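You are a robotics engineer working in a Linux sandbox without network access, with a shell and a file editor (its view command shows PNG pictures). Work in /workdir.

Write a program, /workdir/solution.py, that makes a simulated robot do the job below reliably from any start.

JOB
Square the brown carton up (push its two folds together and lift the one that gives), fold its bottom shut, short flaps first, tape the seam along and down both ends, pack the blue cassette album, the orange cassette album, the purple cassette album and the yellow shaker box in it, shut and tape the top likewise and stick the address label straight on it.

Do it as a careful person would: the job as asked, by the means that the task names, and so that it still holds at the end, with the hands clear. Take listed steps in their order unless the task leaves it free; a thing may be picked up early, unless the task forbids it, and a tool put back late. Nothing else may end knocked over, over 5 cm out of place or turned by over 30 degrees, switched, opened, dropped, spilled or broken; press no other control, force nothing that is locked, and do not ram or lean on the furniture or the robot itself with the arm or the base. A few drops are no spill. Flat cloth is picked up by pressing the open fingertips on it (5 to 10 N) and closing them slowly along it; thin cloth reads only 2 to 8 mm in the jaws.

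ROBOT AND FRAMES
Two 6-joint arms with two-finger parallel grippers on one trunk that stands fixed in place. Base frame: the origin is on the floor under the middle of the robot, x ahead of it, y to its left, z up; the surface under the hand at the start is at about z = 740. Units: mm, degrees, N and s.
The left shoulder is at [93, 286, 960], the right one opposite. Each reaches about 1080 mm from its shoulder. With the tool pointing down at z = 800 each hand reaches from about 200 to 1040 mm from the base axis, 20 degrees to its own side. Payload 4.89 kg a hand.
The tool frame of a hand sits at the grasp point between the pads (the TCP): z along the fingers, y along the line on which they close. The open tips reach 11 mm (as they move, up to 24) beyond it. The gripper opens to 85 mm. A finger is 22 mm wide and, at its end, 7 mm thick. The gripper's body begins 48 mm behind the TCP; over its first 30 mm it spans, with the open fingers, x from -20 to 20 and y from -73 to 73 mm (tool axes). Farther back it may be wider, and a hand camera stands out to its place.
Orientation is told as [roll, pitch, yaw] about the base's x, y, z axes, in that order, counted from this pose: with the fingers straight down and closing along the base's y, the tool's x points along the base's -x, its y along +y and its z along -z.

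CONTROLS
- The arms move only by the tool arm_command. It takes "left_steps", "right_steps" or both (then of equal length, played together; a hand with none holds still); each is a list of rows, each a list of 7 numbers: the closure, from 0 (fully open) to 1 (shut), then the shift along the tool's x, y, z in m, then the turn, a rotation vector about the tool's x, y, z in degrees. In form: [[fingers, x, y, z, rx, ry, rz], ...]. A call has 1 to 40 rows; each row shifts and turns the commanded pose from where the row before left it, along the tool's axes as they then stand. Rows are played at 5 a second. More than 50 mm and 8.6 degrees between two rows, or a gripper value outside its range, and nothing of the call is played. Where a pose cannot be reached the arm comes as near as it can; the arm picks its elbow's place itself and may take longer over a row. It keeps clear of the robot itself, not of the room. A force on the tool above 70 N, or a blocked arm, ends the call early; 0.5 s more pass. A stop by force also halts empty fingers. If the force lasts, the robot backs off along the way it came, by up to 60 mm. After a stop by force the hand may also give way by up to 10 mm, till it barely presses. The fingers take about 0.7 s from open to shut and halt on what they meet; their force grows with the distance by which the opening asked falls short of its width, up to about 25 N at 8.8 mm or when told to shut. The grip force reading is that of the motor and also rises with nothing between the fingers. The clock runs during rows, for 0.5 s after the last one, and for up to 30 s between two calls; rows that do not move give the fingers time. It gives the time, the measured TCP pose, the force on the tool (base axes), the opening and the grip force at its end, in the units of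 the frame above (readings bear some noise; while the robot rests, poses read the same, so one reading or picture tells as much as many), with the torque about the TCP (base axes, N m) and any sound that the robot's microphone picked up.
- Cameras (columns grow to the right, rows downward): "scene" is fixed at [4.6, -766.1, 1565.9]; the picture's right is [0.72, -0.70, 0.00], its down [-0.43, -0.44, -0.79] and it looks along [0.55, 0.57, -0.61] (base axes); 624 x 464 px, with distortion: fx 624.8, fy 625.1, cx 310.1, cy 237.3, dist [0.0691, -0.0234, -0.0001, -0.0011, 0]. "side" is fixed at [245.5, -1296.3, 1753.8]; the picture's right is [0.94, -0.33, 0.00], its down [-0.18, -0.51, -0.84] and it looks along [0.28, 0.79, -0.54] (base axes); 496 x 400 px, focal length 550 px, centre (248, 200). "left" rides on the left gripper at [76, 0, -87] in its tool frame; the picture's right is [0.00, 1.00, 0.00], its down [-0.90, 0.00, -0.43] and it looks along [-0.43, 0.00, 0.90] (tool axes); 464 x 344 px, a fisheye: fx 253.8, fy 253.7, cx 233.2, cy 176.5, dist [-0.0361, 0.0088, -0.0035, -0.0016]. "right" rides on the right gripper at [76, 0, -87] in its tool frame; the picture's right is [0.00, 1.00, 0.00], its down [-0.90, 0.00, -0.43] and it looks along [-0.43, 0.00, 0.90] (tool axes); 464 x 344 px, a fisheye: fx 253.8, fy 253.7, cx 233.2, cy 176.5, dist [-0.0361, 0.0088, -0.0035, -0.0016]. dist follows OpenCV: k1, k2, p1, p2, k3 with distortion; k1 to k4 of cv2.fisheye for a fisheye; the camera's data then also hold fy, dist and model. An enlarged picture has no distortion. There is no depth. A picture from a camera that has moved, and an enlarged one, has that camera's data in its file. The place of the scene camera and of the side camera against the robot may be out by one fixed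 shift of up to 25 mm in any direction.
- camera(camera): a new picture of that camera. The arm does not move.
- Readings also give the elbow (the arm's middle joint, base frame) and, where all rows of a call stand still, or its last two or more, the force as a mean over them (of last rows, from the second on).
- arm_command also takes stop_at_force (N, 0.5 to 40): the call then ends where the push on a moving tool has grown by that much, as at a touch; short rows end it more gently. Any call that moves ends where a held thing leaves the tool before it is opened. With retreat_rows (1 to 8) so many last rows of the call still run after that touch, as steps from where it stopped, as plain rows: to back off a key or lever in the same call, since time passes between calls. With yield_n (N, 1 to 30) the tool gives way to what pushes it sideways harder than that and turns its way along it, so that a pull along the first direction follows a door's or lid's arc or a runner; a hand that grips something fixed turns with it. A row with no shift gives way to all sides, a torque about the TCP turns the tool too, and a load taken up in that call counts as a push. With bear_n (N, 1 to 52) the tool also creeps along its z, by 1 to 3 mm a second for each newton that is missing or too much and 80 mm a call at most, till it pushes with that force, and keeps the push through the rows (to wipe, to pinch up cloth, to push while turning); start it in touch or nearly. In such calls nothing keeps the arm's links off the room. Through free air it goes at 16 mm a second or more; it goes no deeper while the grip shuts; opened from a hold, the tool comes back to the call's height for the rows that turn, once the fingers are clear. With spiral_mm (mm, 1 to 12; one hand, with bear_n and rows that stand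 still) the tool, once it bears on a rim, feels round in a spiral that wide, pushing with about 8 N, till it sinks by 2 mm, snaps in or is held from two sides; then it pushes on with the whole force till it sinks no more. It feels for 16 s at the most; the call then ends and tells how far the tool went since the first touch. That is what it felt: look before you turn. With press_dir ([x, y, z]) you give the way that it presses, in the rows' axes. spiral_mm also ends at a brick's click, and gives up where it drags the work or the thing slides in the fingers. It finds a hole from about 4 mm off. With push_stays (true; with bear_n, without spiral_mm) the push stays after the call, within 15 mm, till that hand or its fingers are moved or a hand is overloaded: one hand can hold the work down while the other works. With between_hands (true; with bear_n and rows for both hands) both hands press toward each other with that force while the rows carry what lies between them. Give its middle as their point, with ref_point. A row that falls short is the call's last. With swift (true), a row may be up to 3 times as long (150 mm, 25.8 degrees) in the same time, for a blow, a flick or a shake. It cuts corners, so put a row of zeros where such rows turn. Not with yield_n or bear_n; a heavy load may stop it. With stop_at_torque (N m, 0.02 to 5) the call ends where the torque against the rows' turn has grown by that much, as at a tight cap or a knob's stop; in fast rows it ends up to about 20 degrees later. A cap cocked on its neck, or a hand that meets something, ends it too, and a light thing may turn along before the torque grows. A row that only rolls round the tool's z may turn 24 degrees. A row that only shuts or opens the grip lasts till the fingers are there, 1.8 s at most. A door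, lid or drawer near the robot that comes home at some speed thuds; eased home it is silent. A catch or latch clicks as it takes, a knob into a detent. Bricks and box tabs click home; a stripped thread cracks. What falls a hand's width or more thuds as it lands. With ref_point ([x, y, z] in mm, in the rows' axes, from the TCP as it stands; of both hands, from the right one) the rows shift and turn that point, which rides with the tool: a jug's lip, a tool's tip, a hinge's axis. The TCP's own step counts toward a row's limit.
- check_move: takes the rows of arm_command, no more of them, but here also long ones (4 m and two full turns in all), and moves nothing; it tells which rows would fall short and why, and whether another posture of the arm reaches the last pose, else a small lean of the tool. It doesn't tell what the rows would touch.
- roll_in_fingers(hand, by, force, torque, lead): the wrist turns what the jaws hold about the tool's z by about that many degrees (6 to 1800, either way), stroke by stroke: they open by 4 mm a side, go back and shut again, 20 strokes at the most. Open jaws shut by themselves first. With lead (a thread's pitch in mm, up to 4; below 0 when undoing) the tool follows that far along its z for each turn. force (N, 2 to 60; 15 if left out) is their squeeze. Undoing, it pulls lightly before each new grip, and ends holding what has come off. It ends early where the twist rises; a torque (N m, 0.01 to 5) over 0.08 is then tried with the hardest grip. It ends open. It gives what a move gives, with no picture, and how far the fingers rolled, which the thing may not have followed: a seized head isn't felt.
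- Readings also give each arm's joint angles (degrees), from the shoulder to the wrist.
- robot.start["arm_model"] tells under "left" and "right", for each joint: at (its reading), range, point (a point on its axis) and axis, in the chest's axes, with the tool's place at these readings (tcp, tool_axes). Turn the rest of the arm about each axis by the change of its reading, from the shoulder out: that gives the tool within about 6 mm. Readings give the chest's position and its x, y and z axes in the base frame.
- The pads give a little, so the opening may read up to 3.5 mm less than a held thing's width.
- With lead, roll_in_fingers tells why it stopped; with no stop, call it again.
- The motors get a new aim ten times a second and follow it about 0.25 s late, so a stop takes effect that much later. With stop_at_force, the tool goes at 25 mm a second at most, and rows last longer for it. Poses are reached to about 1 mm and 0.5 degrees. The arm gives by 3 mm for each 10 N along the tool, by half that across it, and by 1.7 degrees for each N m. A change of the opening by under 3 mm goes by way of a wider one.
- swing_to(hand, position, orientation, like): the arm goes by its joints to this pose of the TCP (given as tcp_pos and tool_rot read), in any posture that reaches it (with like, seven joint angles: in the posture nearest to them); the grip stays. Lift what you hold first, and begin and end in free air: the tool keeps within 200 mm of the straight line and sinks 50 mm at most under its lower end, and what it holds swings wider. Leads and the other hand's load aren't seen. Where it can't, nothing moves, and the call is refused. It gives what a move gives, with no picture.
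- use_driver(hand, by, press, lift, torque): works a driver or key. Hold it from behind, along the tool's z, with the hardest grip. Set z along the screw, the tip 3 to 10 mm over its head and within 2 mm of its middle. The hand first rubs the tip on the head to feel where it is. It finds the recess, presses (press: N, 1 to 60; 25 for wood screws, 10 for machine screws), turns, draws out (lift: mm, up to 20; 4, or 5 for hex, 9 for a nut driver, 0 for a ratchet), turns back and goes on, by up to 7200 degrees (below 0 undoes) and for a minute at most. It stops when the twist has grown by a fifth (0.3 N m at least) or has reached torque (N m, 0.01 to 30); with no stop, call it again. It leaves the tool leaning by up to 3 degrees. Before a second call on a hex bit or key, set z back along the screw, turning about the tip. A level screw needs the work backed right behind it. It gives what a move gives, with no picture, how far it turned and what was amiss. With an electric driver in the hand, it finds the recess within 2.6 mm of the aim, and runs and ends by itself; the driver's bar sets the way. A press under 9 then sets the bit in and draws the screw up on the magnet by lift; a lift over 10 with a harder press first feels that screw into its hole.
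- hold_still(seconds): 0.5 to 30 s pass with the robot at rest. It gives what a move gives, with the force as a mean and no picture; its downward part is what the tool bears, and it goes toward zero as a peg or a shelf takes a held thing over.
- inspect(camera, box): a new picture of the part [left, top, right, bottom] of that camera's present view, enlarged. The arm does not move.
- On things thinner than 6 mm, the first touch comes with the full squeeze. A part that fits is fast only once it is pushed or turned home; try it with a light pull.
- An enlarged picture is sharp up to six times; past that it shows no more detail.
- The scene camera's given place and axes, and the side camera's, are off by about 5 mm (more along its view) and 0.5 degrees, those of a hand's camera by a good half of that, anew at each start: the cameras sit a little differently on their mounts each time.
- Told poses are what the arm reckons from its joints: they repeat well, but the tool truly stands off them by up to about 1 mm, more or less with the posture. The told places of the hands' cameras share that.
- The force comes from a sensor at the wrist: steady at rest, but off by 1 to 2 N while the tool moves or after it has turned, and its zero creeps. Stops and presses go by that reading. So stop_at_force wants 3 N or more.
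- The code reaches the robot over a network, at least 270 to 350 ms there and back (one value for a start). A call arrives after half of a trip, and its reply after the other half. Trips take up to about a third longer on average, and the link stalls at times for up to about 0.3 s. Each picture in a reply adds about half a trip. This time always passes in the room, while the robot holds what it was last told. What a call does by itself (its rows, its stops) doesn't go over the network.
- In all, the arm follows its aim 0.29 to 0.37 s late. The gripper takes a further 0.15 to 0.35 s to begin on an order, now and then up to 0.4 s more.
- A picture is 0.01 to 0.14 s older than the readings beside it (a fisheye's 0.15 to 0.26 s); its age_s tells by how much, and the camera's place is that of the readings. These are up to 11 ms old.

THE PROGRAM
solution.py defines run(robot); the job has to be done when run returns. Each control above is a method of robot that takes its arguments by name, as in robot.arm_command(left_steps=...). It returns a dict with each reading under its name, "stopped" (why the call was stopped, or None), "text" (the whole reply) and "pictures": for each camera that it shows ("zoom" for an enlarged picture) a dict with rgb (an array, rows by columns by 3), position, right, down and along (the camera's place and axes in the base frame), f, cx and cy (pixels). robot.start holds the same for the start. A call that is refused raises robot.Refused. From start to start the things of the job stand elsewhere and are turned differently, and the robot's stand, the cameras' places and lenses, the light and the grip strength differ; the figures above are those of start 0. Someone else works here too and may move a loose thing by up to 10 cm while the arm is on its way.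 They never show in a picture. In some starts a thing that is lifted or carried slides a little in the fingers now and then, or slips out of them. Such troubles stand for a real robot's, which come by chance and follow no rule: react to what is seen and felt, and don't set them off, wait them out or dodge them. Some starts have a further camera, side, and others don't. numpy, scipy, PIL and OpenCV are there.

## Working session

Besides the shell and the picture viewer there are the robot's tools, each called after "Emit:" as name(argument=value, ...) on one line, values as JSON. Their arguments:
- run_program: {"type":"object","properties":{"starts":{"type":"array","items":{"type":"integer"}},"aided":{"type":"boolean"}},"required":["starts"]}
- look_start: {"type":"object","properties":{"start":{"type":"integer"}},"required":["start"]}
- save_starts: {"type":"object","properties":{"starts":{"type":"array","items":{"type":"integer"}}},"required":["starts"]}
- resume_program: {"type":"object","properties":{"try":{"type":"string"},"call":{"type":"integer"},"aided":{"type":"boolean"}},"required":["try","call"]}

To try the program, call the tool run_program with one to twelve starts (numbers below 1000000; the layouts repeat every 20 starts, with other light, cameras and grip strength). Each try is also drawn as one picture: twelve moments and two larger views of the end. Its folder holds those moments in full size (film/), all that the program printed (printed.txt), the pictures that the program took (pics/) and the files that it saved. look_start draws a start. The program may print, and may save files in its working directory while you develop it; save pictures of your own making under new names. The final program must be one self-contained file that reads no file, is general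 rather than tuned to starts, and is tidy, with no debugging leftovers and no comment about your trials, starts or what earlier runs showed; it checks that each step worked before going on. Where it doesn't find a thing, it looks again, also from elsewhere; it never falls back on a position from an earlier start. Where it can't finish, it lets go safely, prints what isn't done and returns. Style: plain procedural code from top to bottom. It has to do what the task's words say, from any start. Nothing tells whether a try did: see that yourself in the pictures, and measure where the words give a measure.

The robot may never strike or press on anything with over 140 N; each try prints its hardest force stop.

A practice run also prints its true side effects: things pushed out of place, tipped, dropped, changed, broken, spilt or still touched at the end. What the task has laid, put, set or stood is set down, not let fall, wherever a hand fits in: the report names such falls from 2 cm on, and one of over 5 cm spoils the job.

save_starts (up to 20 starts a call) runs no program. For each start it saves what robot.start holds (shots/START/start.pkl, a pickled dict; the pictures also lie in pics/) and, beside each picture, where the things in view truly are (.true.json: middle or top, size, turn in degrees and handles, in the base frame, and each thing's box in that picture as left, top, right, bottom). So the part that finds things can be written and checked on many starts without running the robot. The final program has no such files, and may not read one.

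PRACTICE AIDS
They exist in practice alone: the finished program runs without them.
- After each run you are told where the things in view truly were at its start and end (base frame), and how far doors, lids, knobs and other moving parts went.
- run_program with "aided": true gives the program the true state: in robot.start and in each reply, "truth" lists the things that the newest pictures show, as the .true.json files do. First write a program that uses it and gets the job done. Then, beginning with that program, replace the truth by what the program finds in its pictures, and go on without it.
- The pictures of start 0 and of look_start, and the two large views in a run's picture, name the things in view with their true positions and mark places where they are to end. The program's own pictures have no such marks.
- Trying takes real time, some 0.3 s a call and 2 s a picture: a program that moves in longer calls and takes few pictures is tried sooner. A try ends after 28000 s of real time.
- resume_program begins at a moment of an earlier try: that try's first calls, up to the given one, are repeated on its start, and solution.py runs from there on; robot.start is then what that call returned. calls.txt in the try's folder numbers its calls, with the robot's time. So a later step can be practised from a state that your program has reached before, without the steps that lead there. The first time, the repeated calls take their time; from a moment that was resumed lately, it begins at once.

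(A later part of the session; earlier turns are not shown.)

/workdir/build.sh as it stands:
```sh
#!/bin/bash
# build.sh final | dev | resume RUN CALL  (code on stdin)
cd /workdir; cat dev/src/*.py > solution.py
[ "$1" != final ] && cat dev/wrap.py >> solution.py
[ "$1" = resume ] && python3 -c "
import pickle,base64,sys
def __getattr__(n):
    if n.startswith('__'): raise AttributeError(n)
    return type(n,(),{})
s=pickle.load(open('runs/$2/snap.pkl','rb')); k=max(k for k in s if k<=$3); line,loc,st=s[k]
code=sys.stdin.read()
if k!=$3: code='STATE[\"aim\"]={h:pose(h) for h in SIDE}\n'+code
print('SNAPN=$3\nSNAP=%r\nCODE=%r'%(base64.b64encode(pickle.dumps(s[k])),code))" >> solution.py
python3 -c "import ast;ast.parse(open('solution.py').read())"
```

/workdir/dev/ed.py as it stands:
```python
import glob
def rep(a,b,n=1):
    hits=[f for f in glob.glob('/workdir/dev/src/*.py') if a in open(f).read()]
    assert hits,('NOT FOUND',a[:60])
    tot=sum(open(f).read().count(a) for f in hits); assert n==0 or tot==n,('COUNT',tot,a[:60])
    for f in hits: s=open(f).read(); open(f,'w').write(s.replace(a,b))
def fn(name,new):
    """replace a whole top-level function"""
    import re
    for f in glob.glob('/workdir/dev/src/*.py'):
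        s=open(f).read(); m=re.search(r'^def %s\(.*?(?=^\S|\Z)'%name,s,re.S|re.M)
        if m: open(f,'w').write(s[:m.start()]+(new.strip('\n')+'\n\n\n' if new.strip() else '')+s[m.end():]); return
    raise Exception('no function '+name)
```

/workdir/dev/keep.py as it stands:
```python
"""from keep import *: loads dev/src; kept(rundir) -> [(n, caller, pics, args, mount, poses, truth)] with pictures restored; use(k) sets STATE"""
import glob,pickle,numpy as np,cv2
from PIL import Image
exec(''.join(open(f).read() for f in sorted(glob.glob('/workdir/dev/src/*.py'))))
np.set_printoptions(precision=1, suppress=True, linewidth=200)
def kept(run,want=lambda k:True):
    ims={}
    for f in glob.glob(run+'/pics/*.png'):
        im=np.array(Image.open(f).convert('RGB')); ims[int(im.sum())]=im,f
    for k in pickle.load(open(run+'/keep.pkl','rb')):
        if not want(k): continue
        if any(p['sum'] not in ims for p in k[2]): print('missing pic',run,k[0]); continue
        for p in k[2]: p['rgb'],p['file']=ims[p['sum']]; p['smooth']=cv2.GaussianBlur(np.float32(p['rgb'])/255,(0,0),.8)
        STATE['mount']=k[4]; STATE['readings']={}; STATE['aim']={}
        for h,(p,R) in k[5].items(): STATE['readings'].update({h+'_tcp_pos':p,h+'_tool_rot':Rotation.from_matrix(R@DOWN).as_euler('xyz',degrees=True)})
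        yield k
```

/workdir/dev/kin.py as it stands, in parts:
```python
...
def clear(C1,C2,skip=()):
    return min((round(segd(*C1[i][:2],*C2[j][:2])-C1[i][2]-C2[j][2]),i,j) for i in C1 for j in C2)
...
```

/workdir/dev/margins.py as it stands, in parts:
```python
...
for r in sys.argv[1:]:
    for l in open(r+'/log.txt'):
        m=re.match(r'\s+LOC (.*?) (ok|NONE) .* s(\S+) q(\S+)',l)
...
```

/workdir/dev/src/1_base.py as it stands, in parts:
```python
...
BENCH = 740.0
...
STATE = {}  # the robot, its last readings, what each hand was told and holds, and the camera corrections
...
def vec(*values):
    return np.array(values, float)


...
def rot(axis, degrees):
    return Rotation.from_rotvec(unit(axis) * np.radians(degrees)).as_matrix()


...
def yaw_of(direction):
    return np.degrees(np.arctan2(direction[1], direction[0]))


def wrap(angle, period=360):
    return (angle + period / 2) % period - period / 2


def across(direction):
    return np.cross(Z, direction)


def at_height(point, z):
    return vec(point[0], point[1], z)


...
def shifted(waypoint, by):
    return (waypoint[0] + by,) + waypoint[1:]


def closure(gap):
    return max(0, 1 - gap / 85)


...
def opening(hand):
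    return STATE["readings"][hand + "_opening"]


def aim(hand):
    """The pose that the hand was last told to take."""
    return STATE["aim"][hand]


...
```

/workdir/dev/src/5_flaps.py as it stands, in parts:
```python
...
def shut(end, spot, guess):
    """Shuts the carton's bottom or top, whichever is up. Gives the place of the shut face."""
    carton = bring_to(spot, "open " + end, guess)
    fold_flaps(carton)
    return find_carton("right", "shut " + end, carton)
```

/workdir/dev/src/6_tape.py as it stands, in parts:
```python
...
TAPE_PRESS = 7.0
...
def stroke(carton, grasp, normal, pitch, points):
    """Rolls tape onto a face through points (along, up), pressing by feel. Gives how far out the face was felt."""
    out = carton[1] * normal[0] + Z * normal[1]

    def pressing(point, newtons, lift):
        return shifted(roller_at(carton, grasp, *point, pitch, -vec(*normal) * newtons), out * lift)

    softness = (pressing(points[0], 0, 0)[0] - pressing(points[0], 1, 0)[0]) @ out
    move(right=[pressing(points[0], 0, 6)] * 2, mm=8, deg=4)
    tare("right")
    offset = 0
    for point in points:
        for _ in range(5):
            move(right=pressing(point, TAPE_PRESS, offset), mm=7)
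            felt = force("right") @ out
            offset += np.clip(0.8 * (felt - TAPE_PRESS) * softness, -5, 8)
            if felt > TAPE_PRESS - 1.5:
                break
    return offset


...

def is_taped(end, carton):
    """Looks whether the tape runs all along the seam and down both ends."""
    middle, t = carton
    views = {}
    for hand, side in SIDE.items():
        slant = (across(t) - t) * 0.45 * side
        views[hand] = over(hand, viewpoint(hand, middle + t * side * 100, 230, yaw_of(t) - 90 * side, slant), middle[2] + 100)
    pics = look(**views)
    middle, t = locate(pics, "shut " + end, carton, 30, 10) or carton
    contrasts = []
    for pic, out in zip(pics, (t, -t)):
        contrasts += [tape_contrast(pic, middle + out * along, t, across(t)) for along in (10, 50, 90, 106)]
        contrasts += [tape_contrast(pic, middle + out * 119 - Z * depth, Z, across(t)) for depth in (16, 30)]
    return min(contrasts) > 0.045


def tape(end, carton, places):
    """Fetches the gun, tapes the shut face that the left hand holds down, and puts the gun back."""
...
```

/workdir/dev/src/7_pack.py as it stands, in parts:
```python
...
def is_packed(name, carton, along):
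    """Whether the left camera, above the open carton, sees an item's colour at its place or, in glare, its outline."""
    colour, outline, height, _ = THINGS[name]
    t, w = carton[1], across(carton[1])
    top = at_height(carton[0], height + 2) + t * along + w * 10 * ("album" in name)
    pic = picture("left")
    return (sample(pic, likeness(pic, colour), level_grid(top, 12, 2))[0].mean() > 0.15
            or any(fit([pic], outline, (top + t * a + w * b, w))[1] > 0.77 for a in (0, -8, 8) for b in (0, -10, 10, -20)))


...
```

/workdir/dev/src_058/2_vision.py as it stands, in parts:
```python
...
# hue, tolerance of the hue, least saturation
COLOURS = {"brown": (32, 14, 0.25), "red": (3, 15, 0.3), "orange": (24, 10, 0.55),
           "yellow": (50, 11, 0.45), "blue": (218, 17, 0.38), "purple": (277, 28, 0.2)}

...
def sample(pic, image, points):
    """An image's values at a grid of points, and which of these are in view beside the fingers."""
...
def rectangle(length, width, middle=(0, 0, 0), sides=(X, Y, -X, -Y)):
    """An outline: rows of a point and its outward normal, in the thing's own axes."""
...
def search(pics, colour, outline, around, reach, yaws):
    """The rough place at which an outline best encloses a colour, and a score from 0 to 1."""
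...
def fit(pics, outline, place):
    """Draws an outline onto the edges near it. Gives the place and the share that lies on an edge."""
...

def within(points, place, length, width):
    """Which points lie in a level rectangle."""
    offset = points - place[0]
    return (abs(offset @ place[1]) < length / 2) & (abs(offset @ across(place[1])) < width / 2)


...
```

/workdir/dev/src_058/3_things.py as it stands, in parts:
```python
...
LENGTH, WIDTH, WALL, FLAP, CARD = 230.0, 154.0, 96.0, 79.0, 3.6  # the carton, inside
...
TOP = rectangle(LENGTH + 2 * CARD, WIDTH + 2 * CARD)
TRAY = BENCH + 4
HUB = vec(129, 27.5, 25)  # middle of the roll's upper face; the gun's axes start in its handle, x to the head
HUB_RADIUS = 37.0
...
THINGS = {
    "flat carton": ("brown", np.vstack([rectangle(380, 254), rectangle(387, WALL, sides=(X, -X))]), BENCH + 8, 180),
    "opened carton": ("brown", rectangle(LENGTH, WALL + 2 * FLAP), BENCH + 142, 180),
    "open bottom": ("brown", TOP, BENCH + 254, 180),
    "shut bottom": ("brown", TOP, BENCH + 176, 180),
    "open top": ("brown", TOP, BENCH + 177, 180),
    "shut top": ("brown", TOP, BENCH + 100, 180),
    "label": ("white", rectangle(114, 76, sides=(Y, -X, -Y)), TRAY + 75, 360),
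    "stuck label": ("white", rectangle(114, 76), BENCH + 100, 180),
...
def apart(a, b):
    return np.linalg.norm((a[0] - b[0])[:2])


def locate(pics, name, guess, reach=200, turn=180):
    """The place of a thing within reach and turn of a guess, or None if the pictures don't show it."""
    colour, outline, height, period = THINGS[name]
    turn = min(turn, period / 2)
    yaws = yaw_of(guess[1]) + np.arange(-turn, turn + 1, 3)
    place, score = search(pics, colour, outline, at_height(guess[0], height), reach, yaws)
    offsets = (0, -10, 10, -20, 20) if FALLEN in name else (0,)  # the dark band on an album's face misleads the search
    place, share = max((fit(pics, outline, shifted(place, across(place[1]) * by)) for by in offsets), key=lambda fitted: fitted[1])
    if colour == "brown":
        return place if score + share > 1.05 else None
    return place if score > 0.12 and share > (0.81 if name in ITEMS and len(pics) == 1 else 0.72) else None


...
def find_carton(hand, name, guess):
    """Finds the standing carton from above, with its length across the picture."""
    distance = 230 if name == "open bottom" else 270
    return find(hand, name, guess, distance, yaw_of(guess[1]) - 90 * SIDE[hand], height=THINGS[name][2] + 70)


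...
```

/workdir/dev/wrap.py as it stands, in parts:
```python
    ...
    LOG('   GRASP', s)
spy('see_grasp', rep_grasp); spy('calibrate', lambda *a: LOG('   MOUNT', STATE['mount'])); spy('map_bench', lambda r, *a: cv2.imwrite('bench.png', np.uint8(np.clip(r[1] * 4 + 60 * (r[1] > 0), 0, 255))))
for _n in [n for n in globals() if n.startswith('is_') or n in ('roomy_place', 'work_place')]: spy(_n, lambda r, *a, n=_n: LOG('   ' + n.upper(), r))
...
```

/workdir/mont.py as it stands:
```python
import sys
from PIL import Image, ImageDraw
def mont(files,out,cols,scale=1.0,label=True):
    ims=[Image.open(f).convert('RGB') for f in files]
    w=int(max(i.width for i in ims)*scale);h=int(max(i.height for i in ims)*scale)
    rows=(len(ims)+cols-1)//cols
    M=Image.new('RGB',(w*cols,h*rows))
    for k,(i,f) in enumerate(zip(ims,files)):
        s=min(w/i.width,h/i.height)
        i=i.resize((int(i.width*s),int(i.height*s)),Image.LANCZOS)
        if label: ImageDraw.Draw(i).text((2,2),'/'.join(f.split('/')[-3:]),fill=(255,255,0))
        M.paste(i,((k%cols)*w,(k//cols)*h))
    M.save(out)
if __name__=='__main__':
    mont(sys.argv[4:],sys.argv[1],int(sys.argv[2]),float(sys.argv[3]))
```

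View /workdir/runs/061_start61/film.png

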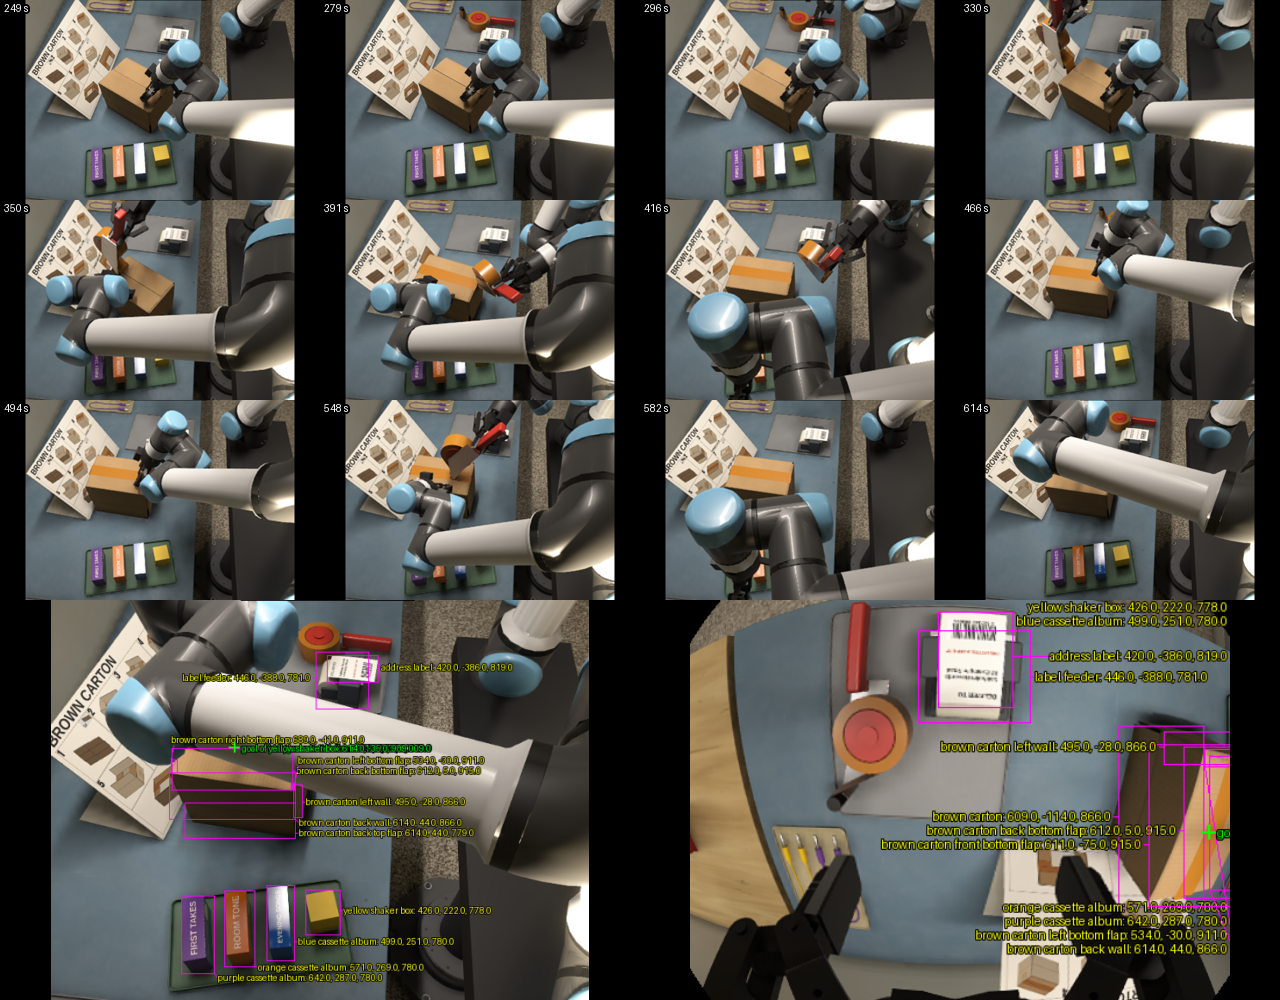

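```bash
cd /workdir; cat > dev/shutfit.py <<'E'
"""shut-face fits (right camera, left hand holding) against the open fit before and the fit after taping"""
import sys; sys.path.insert(0,'/workdir/dev')
from keep import *
from multiprocessing import Pool
def one(r):
    out=[]
    ks=list(kept(r,lambda k:k[1]=='find' and k[3][0][:5] in('open ','shut ')))
    for i,k in enumerate(ks):
        if k[3][0][:4]=='shut' and k[2][0]['hand']=='right':
            o=k[3][1]; t=o[1]; s=locate(k[2],*k[3]); 
            a=locate(ks[i+1][2],*ks[i+1][3]) if i+1<len(ks) else o
            d=lambda p:'None' if not p else '%5.1f %5.1f %4.1f'%((p[0]-o[0])@t,(p[0]-o[0])@across(t),wrap(yaw_of(p[1])-yaw_of(t)))
            out.append('%s %s| after %s  '%(k[3][0][5],d(s),d(a))+k[2][0]['file'][-13:-10])
    return r[5:]+' '+'   '.join(out)
for l in Pool(8).map(one,sys.argv[1:]): print(l)
E
python3 dev/shutfit.py runs/046_* runs/05[128]_*
```

```text
046_start1 b   9.9   3.7 -0.7| after   7.7   1.9  0.2  110   t   5.5   0.6  0.1| after   2.8   0.2  0.1  287
046_start10 b   8.1   3.5 -0.3| after   4.8   2.0  0.1  124   t   1.2   1.8  0.1| after   0.4   1.3 -0.2  299
046_start12 b   5.7   3.4 -0.5| after   2.5   1.8 -0.1  110
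046_start14 b  10.3   1.0 -0.4| after   6.3   0.3  0.5  110   t   4.7  -1.3  0.2| after   1.2  -0.7 -0.0  289
046_start15 b   9.5   3.4 -0.5| after   7.1   0.9 -0.1  095
046_start16 b   6.9   2.8 -0.5| after   4.1   1.3 -0.0  096   t   4.1   0.5  0.1| after   0.9  -0.0 -0.1  274
046_start17 b   6.6   8.6 -0.7| after   2.5   5.8 -0.1  108   t   5.0   1.6  0.1| after   0.4   0.0 -0.3  287
046_start18 b   7.9   4.8 -0.7| after   4.7   2.5  0.2  095
046_start5 b   6.3   2.7  0.2| after   5.1   2.1  0.8  094   t   2.2   0.3  0.1| after   1.3  -0.3 -0.1  273
046_start6 b   8.6   3.3 -0.9| after   3.5   0.3  0.2  110
046_start8 b   8.2   2.3  0.0| after   0.0   0.0  0.0  111
051_start13 b   5.9   3.1 -0.4| after   3.4   2.4  0.1  096   t   4.0   0.6  0.2| after   1.2   0.5  0.0  277
051_start19 b  10.2   4.5 -0.1| after   6.3   2.9 -0.2  108   t   4.4   0.8  0.4| after   0.5   0.2  0.1  288
051_start3 b   8.3   2.7 -0.0| after   4.9   1.9  0.5  124   t   3.2   0.2 -0.1| after  -0.2   0.7 -0.1  303
051_start32 b   6.1   4.0 -0.3| after   3.3   2.1  0.6  107
051_start38 b   7.9  -0.4 -0.1| after   4.6  -1.1  0.3  095   t   4.0  -1.1 -0.0| after   0.5  -0.2  0.1  280
051_start6 b   6.2   3.6 -0.7| after   4.6   2.0 -0.3  109   t   2.5   1.0  0.3| after   1.4   0.3 -0.1  291
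051_start8 b  11.8   3.3 -0.3| after  10.2   1.6  0.2  110   t   3.0   0.3  0.2| after   0.6   0.4 -0.1  289
051_start9 b   7.3   3.2 -0.7| after   4.0   1.8 -0.2  101   t   4.1   0.0 -0.1| after   1.7   0.0 -0.2  280
052_start40 b   7.4   5.2 -0.0| after   5.7   3.7  0.5  096   t   1.5   1.3  0.2| after  -1.6   0.6 -0.0  276
052_start42 b   8.0   5.2  0.3| after   6.9   4.1  0.5  095   t   3.1   1.3  0.1| after   1.1   0.8  0.1  280
052_start43 b   9.6   1.7 -0.2| after   6.3  -0.8  0.1  108   t   3.5   0.5  0.2| after   0.3   0.1  0.2  291
052_start44 b   6.5   6.0 -0.6| after   1.7   7.1  0.1  111   t   4.8  -0.6  0.6| after   0.8   0.5 -0.2  296
052_start47 b   7.8   3.8 -0.6| after   3.2   2.6 -0.2  094   t   6.4   0.8  0.5| after   1.3   0.7 -0.1  277
052_start50 b   6.3   5.8 -0.6| after   3.8   2.9 -0.0  109   t   3.4   0.7  0.2| after   1.4  -0.0  0.1  294
052_start51 b   9.2   2.3 -0.6| after   5.1   0.7  0.4  109   t   4.3   0.9 -0.3| after   0.1   1.1 -0.4  293
052_start52 b   7.3   2.8 -0.8| after   4.7  -0.0  0.3  124
052_start55 b   9.3   2.4 -0.5| after   5.1  -1.0 -0.1  096   t   4.4   2.2  0.1| after   0.7   0.5  0.0  282
052_start57 b   7.1   4.1 -0.4| after   5.0   2.0  0.1  110   t   3.0   0.9  0.3| after   0.8   0.0 -0.1  299
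058_start60 b   8.7   6.3 -0.5| after   5.6   4.0  0.0  095   t   2.5   3.6  0.3| after  -0.6   1.9 -0.2  282
058_start61 b  -7.5   1.8 -0.2| after   0.0   0.0  0.0  109
058_start63 b   8.0   0.5  0.2| after   6.7  -0.0  0.5  124   t   3.0  -0.6  0.2| after   0.9   0.1  0.4  307
058_start65 b   8.6   4.3 -0.8| after   4.9   0.8  0.2  096   t   4.9   1.5  0.3| after   2.3  -0.3 -0.0  294
058_start66 b   8.5   2.4 -0.3| after   5.0   1.2  0.4  123   t   3.8  -0.2  0.3| after   0.3   0.1  0.1  308
058_start68 b   6.1   2.2 -0.4| after   3.9   1.5  0.2  110   t   3.1  -0.7  0.2| after   0.2  -0.4 -0.1  292
058_start69 b   3.6   5.2 -0.2| after   0.9   3.3  0.2  095   t   3.0   0.9  0.1| after  -0.3   0.4 -0.1  283
058_start72 b   7.0   3.4 -0.8| after   4.3   1.1  0.1  123   t   4.2   0.9  0.6| after   0.0   0.1 -0.0  323
058_start73 b   5.2   4.5 -0.5| after   4.7   1.8  0.0  095   t   1.2   0.6  0.3| after   0.6  -0.3  0.2  283
058_start74 b   8.0   3.8 -0.6| after   3.8   2.7 -0.3  109   t   5.6   0.4  0.4| after   0.8   0.4  0.1  297
```

```bash
cd /workdir; python3 mont.py /tmp/m.png 2 1.7 runs/058_start61/pics/109_right.png runs/058_start60/pics/095_right.png
```

```text
(no output)
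```

View /tmp/m.png

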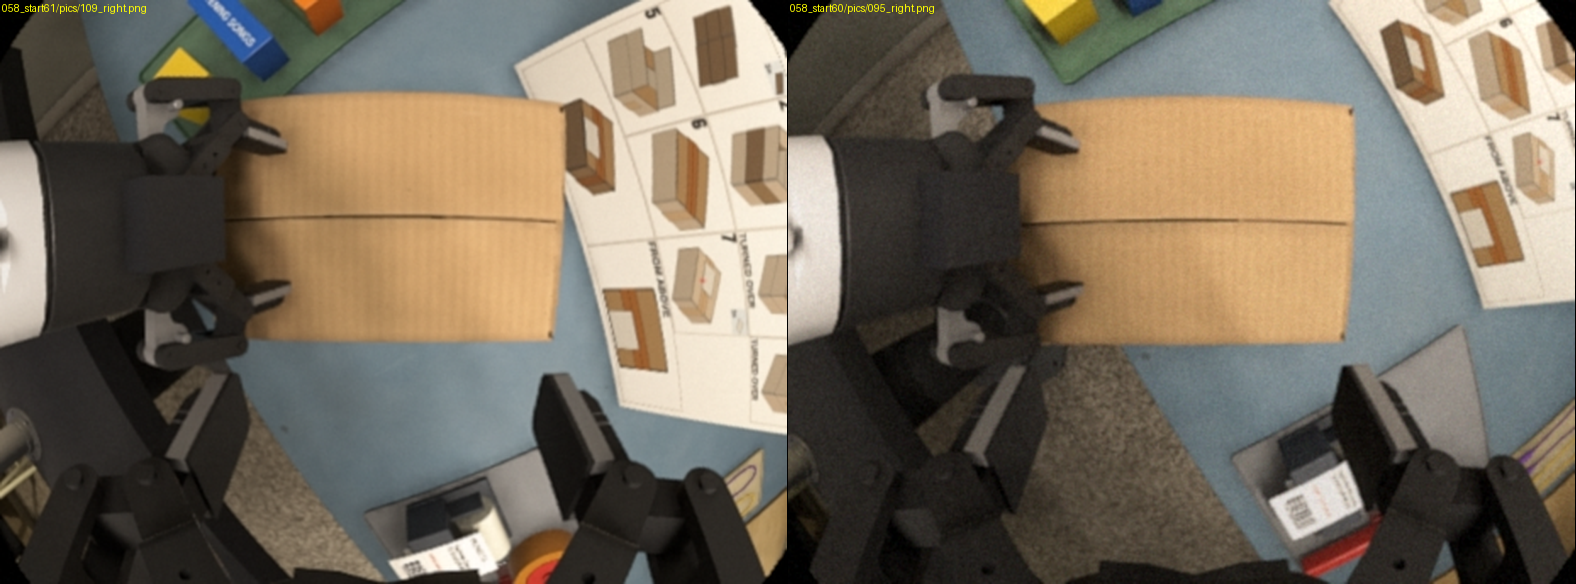

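```bash
cd /workdir; python3 - <<'E'
import sys; sys.path.insert(0,'dev')
from ed import *
rep('''TRAY = BENCH + 4
''','''HELD_TOP = rectangle(LENGTH + 2 * CARD, WIDTH + 2 * CARD, sides=(Y, -X, -Y))  # the left hand hides the near end
TRAY = BENCH + 4
''')
rep('''    "shut bottom": ("brown", TOP, BENCH + 176, 180),
''','''    "held bottom": ("brown", HELD_TOP, BENCH + 176, 180),
    "shut bottom": ("brown", TOP, BENCH + 176, 180),
''')
rep('''    "shut top": ("brown", TOP, BENCH + 100, 180),
''','''    "held top": ("brown", HELD_TOP, BENCH + 100, 180),
    "shut top": ("brown", TOP, BENCH + 100, 180),
''')
rep('find_carton("right", "shut " + end, carton)','find_carton("right", "held " + end, carton)')
rep('''            offset += np.clip(0.8 * (felt - TAPE_PRESS) * softness, -5, 8)
''','''            offset = max(-20, offset + np.clip(0.8 * (felt - TAPE_PRESS) * softness, -5, 8))
''')
E
sed -i "s/s=locate(k\[2\],\*k\[3\]); /s=locate(k[2],'held'+k[3][0][4:],*k[3][1:]); /; s/in('open ','shut ')/in('open ','shut ','held ')/; s/k\[3\]\[0\]\[:4\]=='shut' and/k[3][0][:4]!='open' and/" dev/shutfit.py
sed -i "s/^spy('see_grasp', rep_grasp);/spy('stroke', lambda r, *a: LOG('   STROKE %.1f' % r)); spy('see_grasp', rep_grasp);/" dev/wrap.py
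python3 dev/shutfit.py runs/046_* runs/05[128]_* | awk '{printf "%s %s %s | %s %s;  ", substr($1,10),$3,$4,$12,$13; if(NR%4==0)print ""}'
```

```text
1 10.0 3.8 | 5.5 0.6;  10 7.8 3.4 | 1.5 1.8;  12 5.9 3.4 |  ;  14 10.4 1.0 | 4.7 -1.3;  
15 9.6 3.4 |  ;  16 6.9 2.8 | 3.9 0.5;  17 6.7 8.6 | 5.1 1.5;  18 7.9 4.7 |  ;  
5 6.2 2.7 | 1.8 0.3;  6 8.6 3.2 |  ;  8 8.3 2.3 |  ;  13 6.1 3.1 | 3.9 0.6;  
19 10.2 4.5 | 4.4 0.8;  3 8.2 2.7 | 3.2 0.2;  32 6.4 4.0 |  ;  38 8.0 -0.4 | 4.0 -1.1;  
6 6.5 3.6 | 2.6 1.1;  8 11.8 3.3 | 3.0 0.4;  9 7.4 3.2 | 4.0 0.1;  40 7.8 5.1 | 1.2 1.3;  
42 8.0 5.1 | 3.0 1.3;  43 9.6 1.7 | 3.5 0.5;  44 6.6 6.0 | 4.7 -0.5;  47 7.7 3.8 | 6.4 0.8;  
50 6.2 5.8 | 3.4 0.8;  51 9.2 2.3 | 4.1 1.0;  52 7.2 2.8 |  ;  55 9.4 2.5 | 4.4 2.3;  
57 7.1 4.1 | 2.8 0.9;  60 8.8 6.3 | 2.4 3.6;  61 9.6 1.5 |  ;  63 8.0 0.5 | 3.0 -0.6;  
65 8.7 4.3 | 4.9 1.5;  66 8.6 2.4 | 3.6 -0.2;  68 6.2 2.2 | 3.0 -0.7;  69 3.6 5.2 | 2.5 0.9;  
72 7.2 3.4 | 3.8 0.9;  73 5.3 4.5 | 1.2 0.6;  74 8.1 3.8 | 5.5 0.4;  
```

```bash
cd /workdir; nproc; cat > dev/jitter.py <<'E'
"""stability of every kept locate under a shifted guess and a changed picture"""
import os; os.environ['OMP_NUM_THREADS']=os.environ['OPENBLAS_NUM_THREADS']='1'
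import sys; sys.path.insert(0,'/workdir/dev')
from keep import *
from multiprocessing import Pool
cv2.setNumThreads(1)
def one(r):
    out=[]; rng=np.random.default_rng(0); n=0
    for k in kept(r,lambda k:k[1] in('find','find_flat','square_up','is_taped')):
        name,guess,*rest=k[3]
        if name[:4]=='shut' and k[2][0]['hand']=='right': name='held'+name[4:]
        if name not in THINGS: continue
        base=locate(k[2],name,guess,*rest); res=[]; n+=1
        for _ in range(4):
            gain=np.exp(rng.normal(0,.04,3)+rng.normal(0,.12))
            pics=[dict(p,smooth=cv2.GaussianBlur(np.float32(np.clip(p['rgb']/255*gain+rng.normal(0,.012,p['rgb'].shape),0,1)),(0,0),rng.uniform(.8,1.1))) for p in k[2]]
            g=(guess[0]+vec(*rng.uniform(-5,5,2),0),rot(Z,rng.uniform(-2,2))@guess[1])
            q=locate(pics,name,g,*rest)
            res.append(0 if not q and not base else -1 if not q else -2 if not base else round(max(apart(q,base),abs(wrap(yaw_of(q[1])-yaw_of(base[1]),THINGS[name][3]))),1))
        if max(res)>2 or min(res)<0: out.append('%s %d %s %s %s %s'%(r[5:],k[0],k[1],name,[float(x) for x in res],k[2][0]['file'].split('/')[-1]))
    return n,out
R=Pool(os.cpu_count()).map(one,sys.argv[1:],1); print(sum(n for n,_ in R),'fits')
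for _,o in R:
    for l in o: print(l)
E
time python3 dev/jitter.py runs/05[128]_*
```

```text
2
766 fits
051_start13 35 square_up opened carton [0.1, 0.1, -1.0, -1.0] 045_left.png
051_start13 48 find open bottom [0.1, 0.0, -1.0, 0.0] 065_left.png
051_start13 182 find purple album [-1.0, 0.1, -1.0, 0.0] 221_left.png
051_start13 305 find shut top [0.0, 0.2, -1.0, 0.1] 354_left.png
051_start13 334 find shut top [0.0, 0.0, -1.0, 0.1] 385_left.png
051_start19 47 square_up opened carton [0.1, 0.0, 0.1, -1.0] 059_left.png
051_start19 84 find held bottom [0.1, -1.0, -1.0, 0.0] 108_right.png
051_start19 153 find open top [1.3, 1.4, 1.5, 2.4] 187_left.png
051_start3 59 square_up opened carton [21.4, 0.1, 0.1, -1.0] 075_left.png
051_start3 224 find yellow shaker [0.0, 0.1, -1.0, 0.1] 267_left.png
051_start32 46 square_up opened carton [-1.0, -1.0, 0.3, -1.0] 058_left.png
051_start32 59 find open bottom [9.1, 1.1, -1.0, 1.2] 076_left.png
051_start32 70 find open bottom [0.1, 0.3, 7.6, 0.5] 090_left.png
051_start38 35 square_up opened carton [0.1, 0.1, -1.0, 0.1] 044_left.png
051_start6 47 square_up opened carton [0.4, 0.2, 0.0, -1.0] 060_left.png
051_start8 47 square_up opened carton [0.1, 0.1, 0.0, -1.0] 061_left.png
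051_start8 84 find held bottom [0.2, -1.0, 0.1, 0.1] 110_right.png
051_start9 76 find held bottom [0.1, 0.1, 0.0, -1.0] 101_right.png
051_start9 203 find yellow shaker [0.0, 0.0, -1.0, 0.0] 244_left.png
052_start40 35 square_up opened carton [0.1, 0.3, -1.0, 0.1] 044_left.png
052_start42 35 square_up opened carton [0.3, 0.2, -1.0, 0.0] 044_left.png
052_start42 311 find shut top [0.0, 0.2, -1.0, 0.0] 359_left.png
052_start42 340 find shut top [0.1, 0.0, -1.0, 0.1] 390_left.png
052_start43 46 square_up opened carton [25.4, 25.2, 0.1, -1.0] 059_left.png
052_start43 304 find shut top [0.0, 0.1, 0.1, -1.0] 353_left.png
052_start43 323 find shut top [0.0, 0.0, 0.0, -1.0] 373_left.png
052_start44 47 square_up opened carton [0.2, 0.1, 0.1, -1.0] 060_left.png
052_start44 143 is_taped shut bottom [32.1, 0.2, 0.1, 2.4] 176_left.png
052_start44 308 is_taped shut top [2.3, 0.2, 2.9, 0.3] 355_left.png
052_start47 35 square_up opened carton [0.1, 0.1, 24.6, 0.1] 044_left.png
052_start50 47 square_up opened carton [23.7, 23.7, 0.2, -1.0] 060_left.png
052_start50 217 find yellow shaker [0.1, -1.0, 0.0, -1.0] 258_left.png
052_start51 47 square_up opened carton [-1.0, -1.0, 0.1, -1.0] 060_left.png
052_start51 84 find held bottom [0.0, 0.0, -1.0, 0.1] 109_right.png
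052_start51 141 is_taped shut bottom [-1.0, 0.1, 0.1, -1.0] 172_left.png
052_start51 216 find yellow shaker [0.1, 0.0, -1.0, 0.1] 257_left.png
052_start51 306 is_taped shut top [0.0, 0.1, 0.0, -1.0] 352_left.png
052_start51 310 find shut top [0.1, 0.0, 0.1, -1.0] 357_left.png
052_start51 329 find shut top [0.3, 0.1, 0.3, -1.0] 377_left.png
052_start52 151 is_taped shut bottom [0.1, -1.0, 0.0, 0.0] 185_left.png
052_start52 207 find purple album [0.0, 0.0, 0.0, -2.0] 248_left.png
052_start52 253 find yellow shaker [0.0, 0.1, 0.1, -1.0] 298_left.png
052_start55 205 find yellow shaker [0.1, 0.0, -1.0, 0.0] 246_left.png
052_start57 47 square_up opened carton [22.0, 0.1, 0.1, -1.0] 060_left.png
052_start57 60 find open bottom [6.3, 0.4, 6.2, 6.3] 078_left.png
052_start57 221 find yellow shaker [0.0, -1.0, 0.0, 0.1] 263_left.png
058_start60 35 square_up opened carton [0.0, 0.2, -1.0, 0.0] 044_left.png
058_start61 47 square_up opened carton [0.2, 0.6, 0.3, -1.0] 059_left.png
058_start63 59 square_up opened carton [0.2, 0.3, 0.1, -1.0] 076_left.png
058_start63 83 find open bottom [3.5, 2.5, 2.9, 3.2] 108_left.png
058_start63 150 is_taped shut bottom [0.1, 7.5, 0.0, 0.1] 184_left.png
058_start63 365 find stuck label [0.1, 0.1, 0.1, -1.0] 417_left.png
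058_start65 48 find open bottom [0.5, 3.2, 2.8, 4.2] 065_left.png
058_start65 212 find yellow shaker [0.1, 0.1, -1.0, 0.0] 254_left.png
058_start65 215 find yellow shaker [0.1, -1.0, 0.1, 0.1] 257_left.png
058_start66 59 square_up opened carton [0.1, 0.1, 0.0, -1.0] 075_left.png
058_start66 72 find open bottom [3.5, 0.7, 0.8, 4.4] 093_left.png
058_start66 83 find open bottom [0.1, 2.3, 2.6, 2.5] 107_left.png
058_start66 229 find yellow shaker [0.1, 0.1, -1.0, 0.1] 272_left.png
058_start68 47 square_up opened carton [0.1, 0.1, 0.1, 22.8] 061_left.png
058_start69 35 square_up opened carton [0.1, 0.1, 22.6, 0.0] 044_left.png
058_start69 48 find open bottom [0.1, 0.0, 4.0, 0.1] 064_left.png
058_start73 35 square_up opened carton [0.1, 0.1, -1.0, 0.2] 044_left.png
058_start73 48 find open bottom [0.9, 0.9, 2.2, 1.0] 064_left.png
058_start73 183 find purple album [0.0, -2.0, 0.0, 0.0] 221_left.png
058_start73 206 find yellow shaker [0.0, 0.0, -1.0, 0.1] 246_left.png
058_start74 47 square_up opened carton [0.2, 0.0, 0.0, -1.0] 059_left.png
058_start74 85 find held bottom [0.0, -1.0, 0.0, 0.0] 109_right.png
real	5m33.344s
user	10m40.434s
sys	0m5.477s
```

```bash
cd /workdir; python3 mont.py /tmp/m.png 4 0.85 runs/052_start43/pics/059_left.png runs/052_start50/pics/060_left.png runs/051_start32/pics/058_left.png runs/058_start68/pics/061_left.png runs/051_start32/pics/076_left.png runs/052_start57/pics/078_left.png runs/052_start51/pics/109_right.png runs/052_start50/pics/258_left.png
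cat > dev/hues.py <<'E'
import sys; sys.path.insert(0,'/workdir/dev')
from keep import *
import collections,re
D=collections.defaultdict(list)
for r in sys.argv[1:]:
    locs=[m for m in re.findall(r'LOC (.*?) (ok|NONE) \[ *(\S+) +(\S+) *\] (\S+) s(\S+) q(\S+)',open(r+'/log.txt').read())]
    ks=[k for k in kept(r,lambda k:k[1] not in('grasp','packed'))]
    if len(ks)!=len(locs): print('skip',r,len(ks),len(locs)); continue
    for k,m in zip(ks,locs):
        if m[1]!='ok' or k[1]=='survey' or m[0] not in THINGS or THINGS[m[0]][0]=='white': continue
        o=THINGS[m[0]][1]; pts=vec(float(m[2]),float(m[3]),THINGS[m[0]][2])+(o[:,:3]-7*o[:,3:])@rot(Z,float(m[4])).T
        p=k[2][0]; c,seen=sample(p,p['smooth'],pts[None]); hsv=np.median(cv2.cvtColor(c,cv2.COLOR_RGB2HSV)[seen],0)
        D[m[0].replace('shut bottom','shut top').replace('held','shut')].append([wrap(hsv[0]-COLOURS[THINGS[m[0]][0]][0]),hsv[1]*100,hsv[2]*100,float(m[5])*100,float(m[6])*100])
for n,v in D.items():
    v=np.percentile(v,[0,10,50,90,100],axis=0).T.round().astype(int); print('%-14s'%n,COLOURS[THINGS[n][0]],'dh',v[0],'s',v[1][:3],'v',v[2][::2],'score',v[3][:3],'q',v[4][:3])
E
python3 dev/hues.py runs/046_* runs/05[128]_*
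```

```text
flat carton    (32, 14, 0.25) dh [-1  0  1  4  5] s [39 43 48] v [35 62 89] score [67 75 82] q [62 67 72]
opened carton  (32, 14, 0.25) dh [-1  0  2  4  5] s [39 43 47] v [38 71 84] score [58 60 65] q [55 59 86]
open bottom    (32, 14, 0.25) dh [-2  0  1  3  5] s [39 43 48] v [16 29 40] score [68 76 82] q [56 66 77]
shut top       (32, 14, 0.25) dh [-1  0  2  4  6] s [36 40 46] v [38 74 96] score [47 57 75] q [61 73 80]
tape gun       (3, 15, 0.3) dh [0 1 3 4 7] s [47 51 55] v [63 77 93] score [54 59 67] q [84 92 99]
open top       (32, 14, 0.25) dh [-5 -4 -1  1  3] s [39 43 49] v [17 30 42] score [70 82 87] q [57 82 91]
blue album     (218, 17, 0.38) dh [-4 -2  1  4  6] s [ 9 40 51] v [21 65 76] score [13 23 30] q [ 76  88 100]
orange album   (24, 10, 0.55) dh [-2 -1  2  5  6] s [43 54 67] v [ 48  90 100] score [33 35 42] q [100 100 100]
purple album   (277, 28, 0.2) dh [-10  -6   3   8  12] s [27 34 47] v [25 55 70] score [22 29 40] q [ 76 100 100]
yellow shaker  (50, 11, 0.45) dh [-8 -7 -5 -2  2] s [54 61 66] v [ 42  87 100] score [36 64 80] q [100 100 100]
```

View /tmp/m.png

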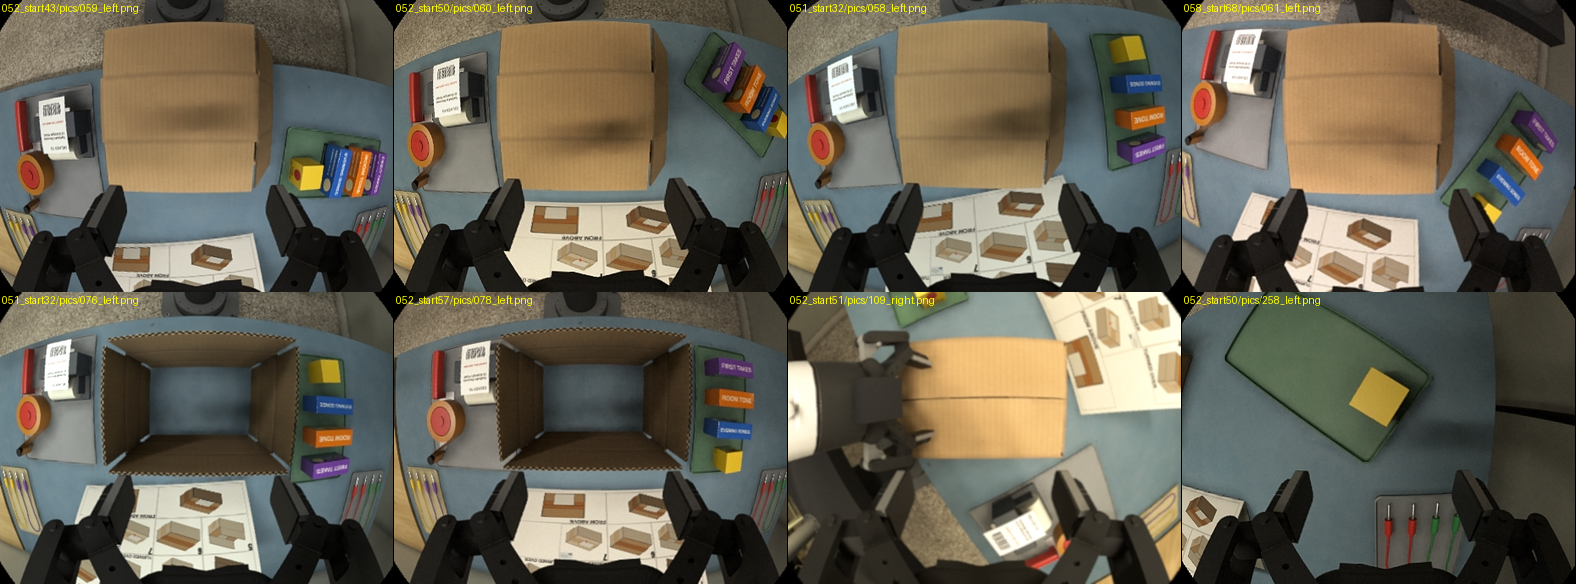

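```bash
cd /workdir; python3 - <<'E'
import sys; sys.path.insert(0,'dev')
from ed import *
rep('"brown": (32, 14, 0.25)','"brown": (33, 15, 0.25)'); rep('"orange": (24, 10, 0.55)','"orange": (25, 10, 0.55)'); rep('"yellow": (50, 11, 0.45)','"yellow": (48, 12, 0.45)')
rep('"red": (3, 15, 0.3)','"red": (5, 15, 0.3)')
rep('rectangle(LENGTH, WALL + 2 * FLAP), BENCH + 142','rectangle(LENGTH, WALL + 2 * FLAP, sides=(X, Y, -Y)), BENCH + 142')
rep('''def within(points''','''def best_fit(pics, outline, place, along, aside):
    """The best of the fits that begin at some offsets along and across a place."""
    starts = [shifted(place, place[1] * a + across(place[1]) * b) for a in along for b in aside]
    return max((fit(pics, outline, start) for start in starts), key=lambda fitted: fitted[1])


def within(points''')
rep('''max((fit(pics, outline, shifted(place, across(place[1]) * by)) for by in offsets), key=lambda fitted: fitted[1])''','best_fit(pics, outline, place, (0,), offsets)')
rep('''any(fit([pic], outline, (top + t * a + w * b, w))[1] > 0.77 for a in (0, -8, 8) for b in (0, -10, 10, -20)))''','best_fit([pic], outline, (top, w), (0, -10, 10, -20), (0, -8, 8))[1] > 0.77)')
rep('''    middle, t = locate(pics, "shut " + end, carton, 30, 10) or carton
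''','''    (middle, t), _ = best_fit(pics, TOP, carton, (-3, -15, 9), (0, -12, 12))
''')
rep('is_taped(end, carton)','is_taped(carton)',2)
E
cat > /tmp/a.py <<'E'
import sys,re; sys.path.insert(0,'/workdir/dev')
from keep import *
A=[];B=[]
for r in sys.argv[1:]:
    ks=list(kept(r,lambda k:k[1] in('is_taped','square_up','find')))
    for i,k in enumerate(ks):
        if k[1]=='is_taped' and i+1<len(ks) and ks[i+1][3][0][:4]=='shut':
            p,q=best_fit(k[2],TOP,k[3][1],(-3,-15,9),(0,-12,12)); a=locate(ks[i+1][2],*ks[i+1][3]); d=p[0]-a[0]
            A.append([d@a[1],d@across(a[1]),wrap(yaw_of(p[1])-yaw_of(a[1])),q*100])
            if abs(d).max()>4: print(r,k[0],np.array(A[-1]))
        if k[3][0]=='opened carton':
            m=re.search(r'LOC opened carton ok \[ *(\S+) +(\S+) *\] (\S+)',open(r+'/log.txt').read())
            c,o,h,_=THINGS['opened carton']; g=k[3][1]
            p,s=search(k[2],c,o,at_height(g[0],h),80,yaw_of(g[1])+np.arange(-20,21,3)); p,q=fit(k[2],o,p); d=p[0]-vec(m[1],m[2],0)
            B.append([d@p[1],d@across(p[1]),wrap(yaw_of(p[1])-float(m[3])),s*100,q*100])
for v in(A,B): print(len(v)); print(np.percentile(v,[0,10,50,90,100],axis=0).T)
E
python3 /tmp/a.py runs/046_* runs/05[128]_*
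```

```text
69
[[-3.5 -1.9  0.   1.5  2.8]
 [-1.3 -0.5  0.1  0.6  2. ]
 [-1.  -0.3 -0.1  0.1  0.8]
 [80.8 85.8 89.4 92.2 94.6]]
39
[[ -1.5  -1.   -0.2   0.7   1.3]
 [ -0.1   0.    0.1   0.4   0.6]
 [ -0.8  -0.5  -0.2   0.    0.1]
 [ 75.3  78.3  85.5  87.5  93.2]
 [ 56.   68.3  85.7  98.8 100. ]]
```

```bash
cd /workdir; grep "== after" runs/058_start60/log.txt; cat > dev/stage3.txt <<'E'
_move = move; todo = [100, 200]
def drop(*hands):
    held = dict(STATE['holding']); STATE['holding'].clear()
    _move(**{h: (None, None, closure(opening(h) + 4)) for h in hands}); _move(**{h: shifted(aim(h), Z * 5) for h in hands}); STATE['holding'].update(held); _move(**{h: (None, None, 1) for h in hands})
def move2(*a, **k):
    n = sys._getframe(1).f_code.co_name
    if n == 'lift_gun' and todo:
        _move(right=shifted(aim('right'), Z * todo.pop(0)), mm=15); drop('right')
    return _move(*a, **k)
globals().update(_move=_move, todo=todo, drop=drop, move=move2, tape_seam=lambda c: True, is_taped=lambda c: True)
carton = tape("bottom", carton, places)
E
./build.sh resume 058_start60 73 < dev/stage3.txt
```

```text
== after call 0 line 1353 ['survey:561']
== after call 20 line 1355 ['stand_up:760']
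== after call 44 line 1357 ['shut:873']
== after call 72 line 1359 ['tape:1068']
== after call 131 line 1361 ['turn_over:1116']
== after call 138 line 1362 ['pack:1246']
== after call 222 line 1364 ['shut:873']
== after call 239 line 1366 ['tape:1068']
== after call 302 line 1368 ['put_label_on:1335']
== after call 352 line 1382 ['clear_hands:270']
```

```bash
cd /workdir; ./build.sh resume 058_start60 72 < dev/stage3.txt
```

```text
(no output)
```

Emit:
resume_program(try="058_start60", call=72, aided=true)

```text
start 60: the program ran to its end; ended at 312 s after 47 calls; force stops 0; side effects: none; picture: runs/062_start60/film.png
truly, at the start (base frame, mm): brown carton middle [713.0, 32.0, 742.0], turned -109.0 degrees; blue cassette album middle [702.0, 277.0, 780.0], turned -88.0 degrees; brown carton inside top [673.0, 45.0, 821.0], turned -109.0 degrees; orange cassette album middle [776.0, 283.0, 780.0], turned -86.0 degrees; purple cassette album middle [850.0, 289.0, 780.0], turned -84.0 degrees; yellow shaker box middle [625.0, 261.0, 778.0], turned -82.0 degrees; address label middle [624.0, -338.0, 819.0], turned -90.0 degrees; brown carton back bottom flap middle [580.0, -87.0, 751.0], turned to 0.0 degrees (shut 90.0, open 0.0); brown carton right bottom flap middle [571.0, -124.0, 744.0], turned to -0.0 degrees (shut 90.0, open 0.0); brown carton back wall middle [663.0, -115.0, 751.0], turned to 178.0 degrees (shut 90.0, open 0.0); brown carton right wall middle [651.0, -151.0, 744.0], turned to 2.0 degrees (shut 90.0, open 0.0); order tray middle [742.0, 280.0, 746.0], turned -86.0 degrees; brown carton front bottom flap middle [630.0, 60.0, 742.0], turned to 0.0 degrees (shut 90.0, open 0.0); brown carton back top flap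 middle [746.0, -143.0, 751.0], turned to 0.0 degrees (shut 90.0, open 0.0); brown carton right top flap middle [730.0, -178.0, 744.0], turned to -0.0 degrees (shut 90.0, open 0.0); brown carton left bottom flap middle [645.0, 94.0, 748.0], turned to 0.0 degrees (shut 90.0, open 0.0)
truly, at the end (base frame, mm): brown carton middle [584.0, -68.0, 866.0], turned -29.0 degrees; blue cassette album middle [702.0, 277.0, 780.0], turned -88.0 degrees; brown carton inside top [622.0, 1.0, 909.0], turned -29.0 degrees; orange cassette album middle [776.0, 283.0, 780.0], turned -86.0 degrees; purple cassette album middle [850.0, 289.0, 780.0], turned -84.0 degrees; yellow shaker box middle [625.0, 261.0, 778.0], turned -82.0 degrees; address label middle [623.0, -338.0, 819.0], turned -90.0 degrees; brown carton back bottom flap middle [648.0, 43.0, 939.0], turned to 51.1 degrees (shut 90.0, open 0.0); brown carton front bottom flap middle [599.0, -41.0, 939.0], turned to 51.8 degrees (shut 90.0, open 0.0); brown carton left bottom flap middle [555.0, 38.0, 912.0], turned to 87.8 degrees (shut 90.0, open 0.0); brown carton right bottom flap middle [691.0, -36.0, 912.0], turned to 87.8 degrees (shut 90.0, open 0.0); brown carton back wall middle [663.0, 70.0, 866.0], turned to 90.9 degrees (shut 90.0, open 0.0); brown carton left wall middle [521.0, 57.0, 866.0], turned to 89.1 degrees (shut 90.0, open 0.0); brown carton right wall middle [726.0, -55.0, 866.0], turned to 89.1 degrees (shut 90.0, open 0.0); brown carton back top flap middle [662.0, 69.0, 779.0], turned to 1.5 degrees (shut 90.0, open 0.0); brown carton left top flap middle [521.0, 57.0, 783.0], turned to 0.0 degrees (shut 90.0, open 0.0)
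truly, parts that move: brown carton back bottom flap turns from 90 (shut) to 0 (open) degrees: 0 at the start, -0.8 to 90.3 on the way, 51.1 at the end; brown carton right bottom flap turns from 90 (shut) to 0 (open) degrees: -0 at the start, -0.1 to 90.4 on the way, 87.8 at the end; brown carton back wall turns from 90 (shut) to 0 (open) degrees: 178 at the start, 59.4 to 178 on the way, 90.9 at the end; brown carton right wall turns from 90 (shut) to 0 (open) degrees: 2 at the start, 2 to 120.6 on the way, 89.1 at the end; brown carton front bottom flap turns from 90 (shut) to 0 (open) degrees: 0 at the start, -7.3 to 90.3 on the way, 51.8 at the end; brown carton back top flap turns from 90 (shut) to 0 (open) degrees: 0 at the start, 0 to 2.1 on the way, 1.5 at the end; brown carton right top flap turns from 90 (shut) to 0 (open) degrees: -0 at the start, -0 to -0 on the way, -0 at the end; brown carton left bottom flap turns from 90 (shut) to 0 (open) degrees: 0 at the start, 0 to 90.6 on the way, 87.8 at the end
calls 119 clock 311.7
```

```bash
cd /workdir; grep "LOC\|heard\|GRASP\|STILL" runs/062_start60/log.txt | cut -c1-120; ls runs/062_start60/pics/*.png; python3 mont.py /tmp/m.png 4 0.85 $(ls runs/062_start60/pics/*right.png | head -8)
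```

```text
   LOC tape gun ok [ 608.  -493.2] -0.4 s0.71 q1.00  
   IS_STILL_THERE True
   LOC tape gun ok [ 603.7 -519.1] 5.5 s0.65 q1.00  
   LOC tape gun ok [ 603.8 -518.9] 5.4 s0.79 q1.00  
   IS_STILL_THERE True
   LOC tape gun ok [ 615.3 -595.8] 23.0 s0.64 q0.86  
   LOC tape gun ok [ 615.1 -593.5] 22.5 s0.65 q0.93  
   IS_STILL_THERE True
   GRASP [45.4  0.  -0.9] tau 31.0 true u 46.3 w -1.9 tau 30.5
   LOC shut bottom ok [623.2   1.5] 151.1 s0.73 q0.73 err [-0.3  0.5] 0.1 bb51 bt2 bw91 fb52 lb88 lt0 lw89 rb88 rw89
runs/062_start60/pics/096_right.png
runs/062_start60/pics/100_right.png
runs/062_start60/pics/102_right.png
runs/062_start60/pics/113_right.png
runs/062_start60/pics/116_right.png
runs/062_start60/pics/119_right.png
runs/062_start60/pics/129_right.png
runs/062_start60/pics/132_right.png
runs/062_start60/pics/135_right.png
runs/062_start60/pics/142_right.png
runs/062_start60/pics/151_left.png
```

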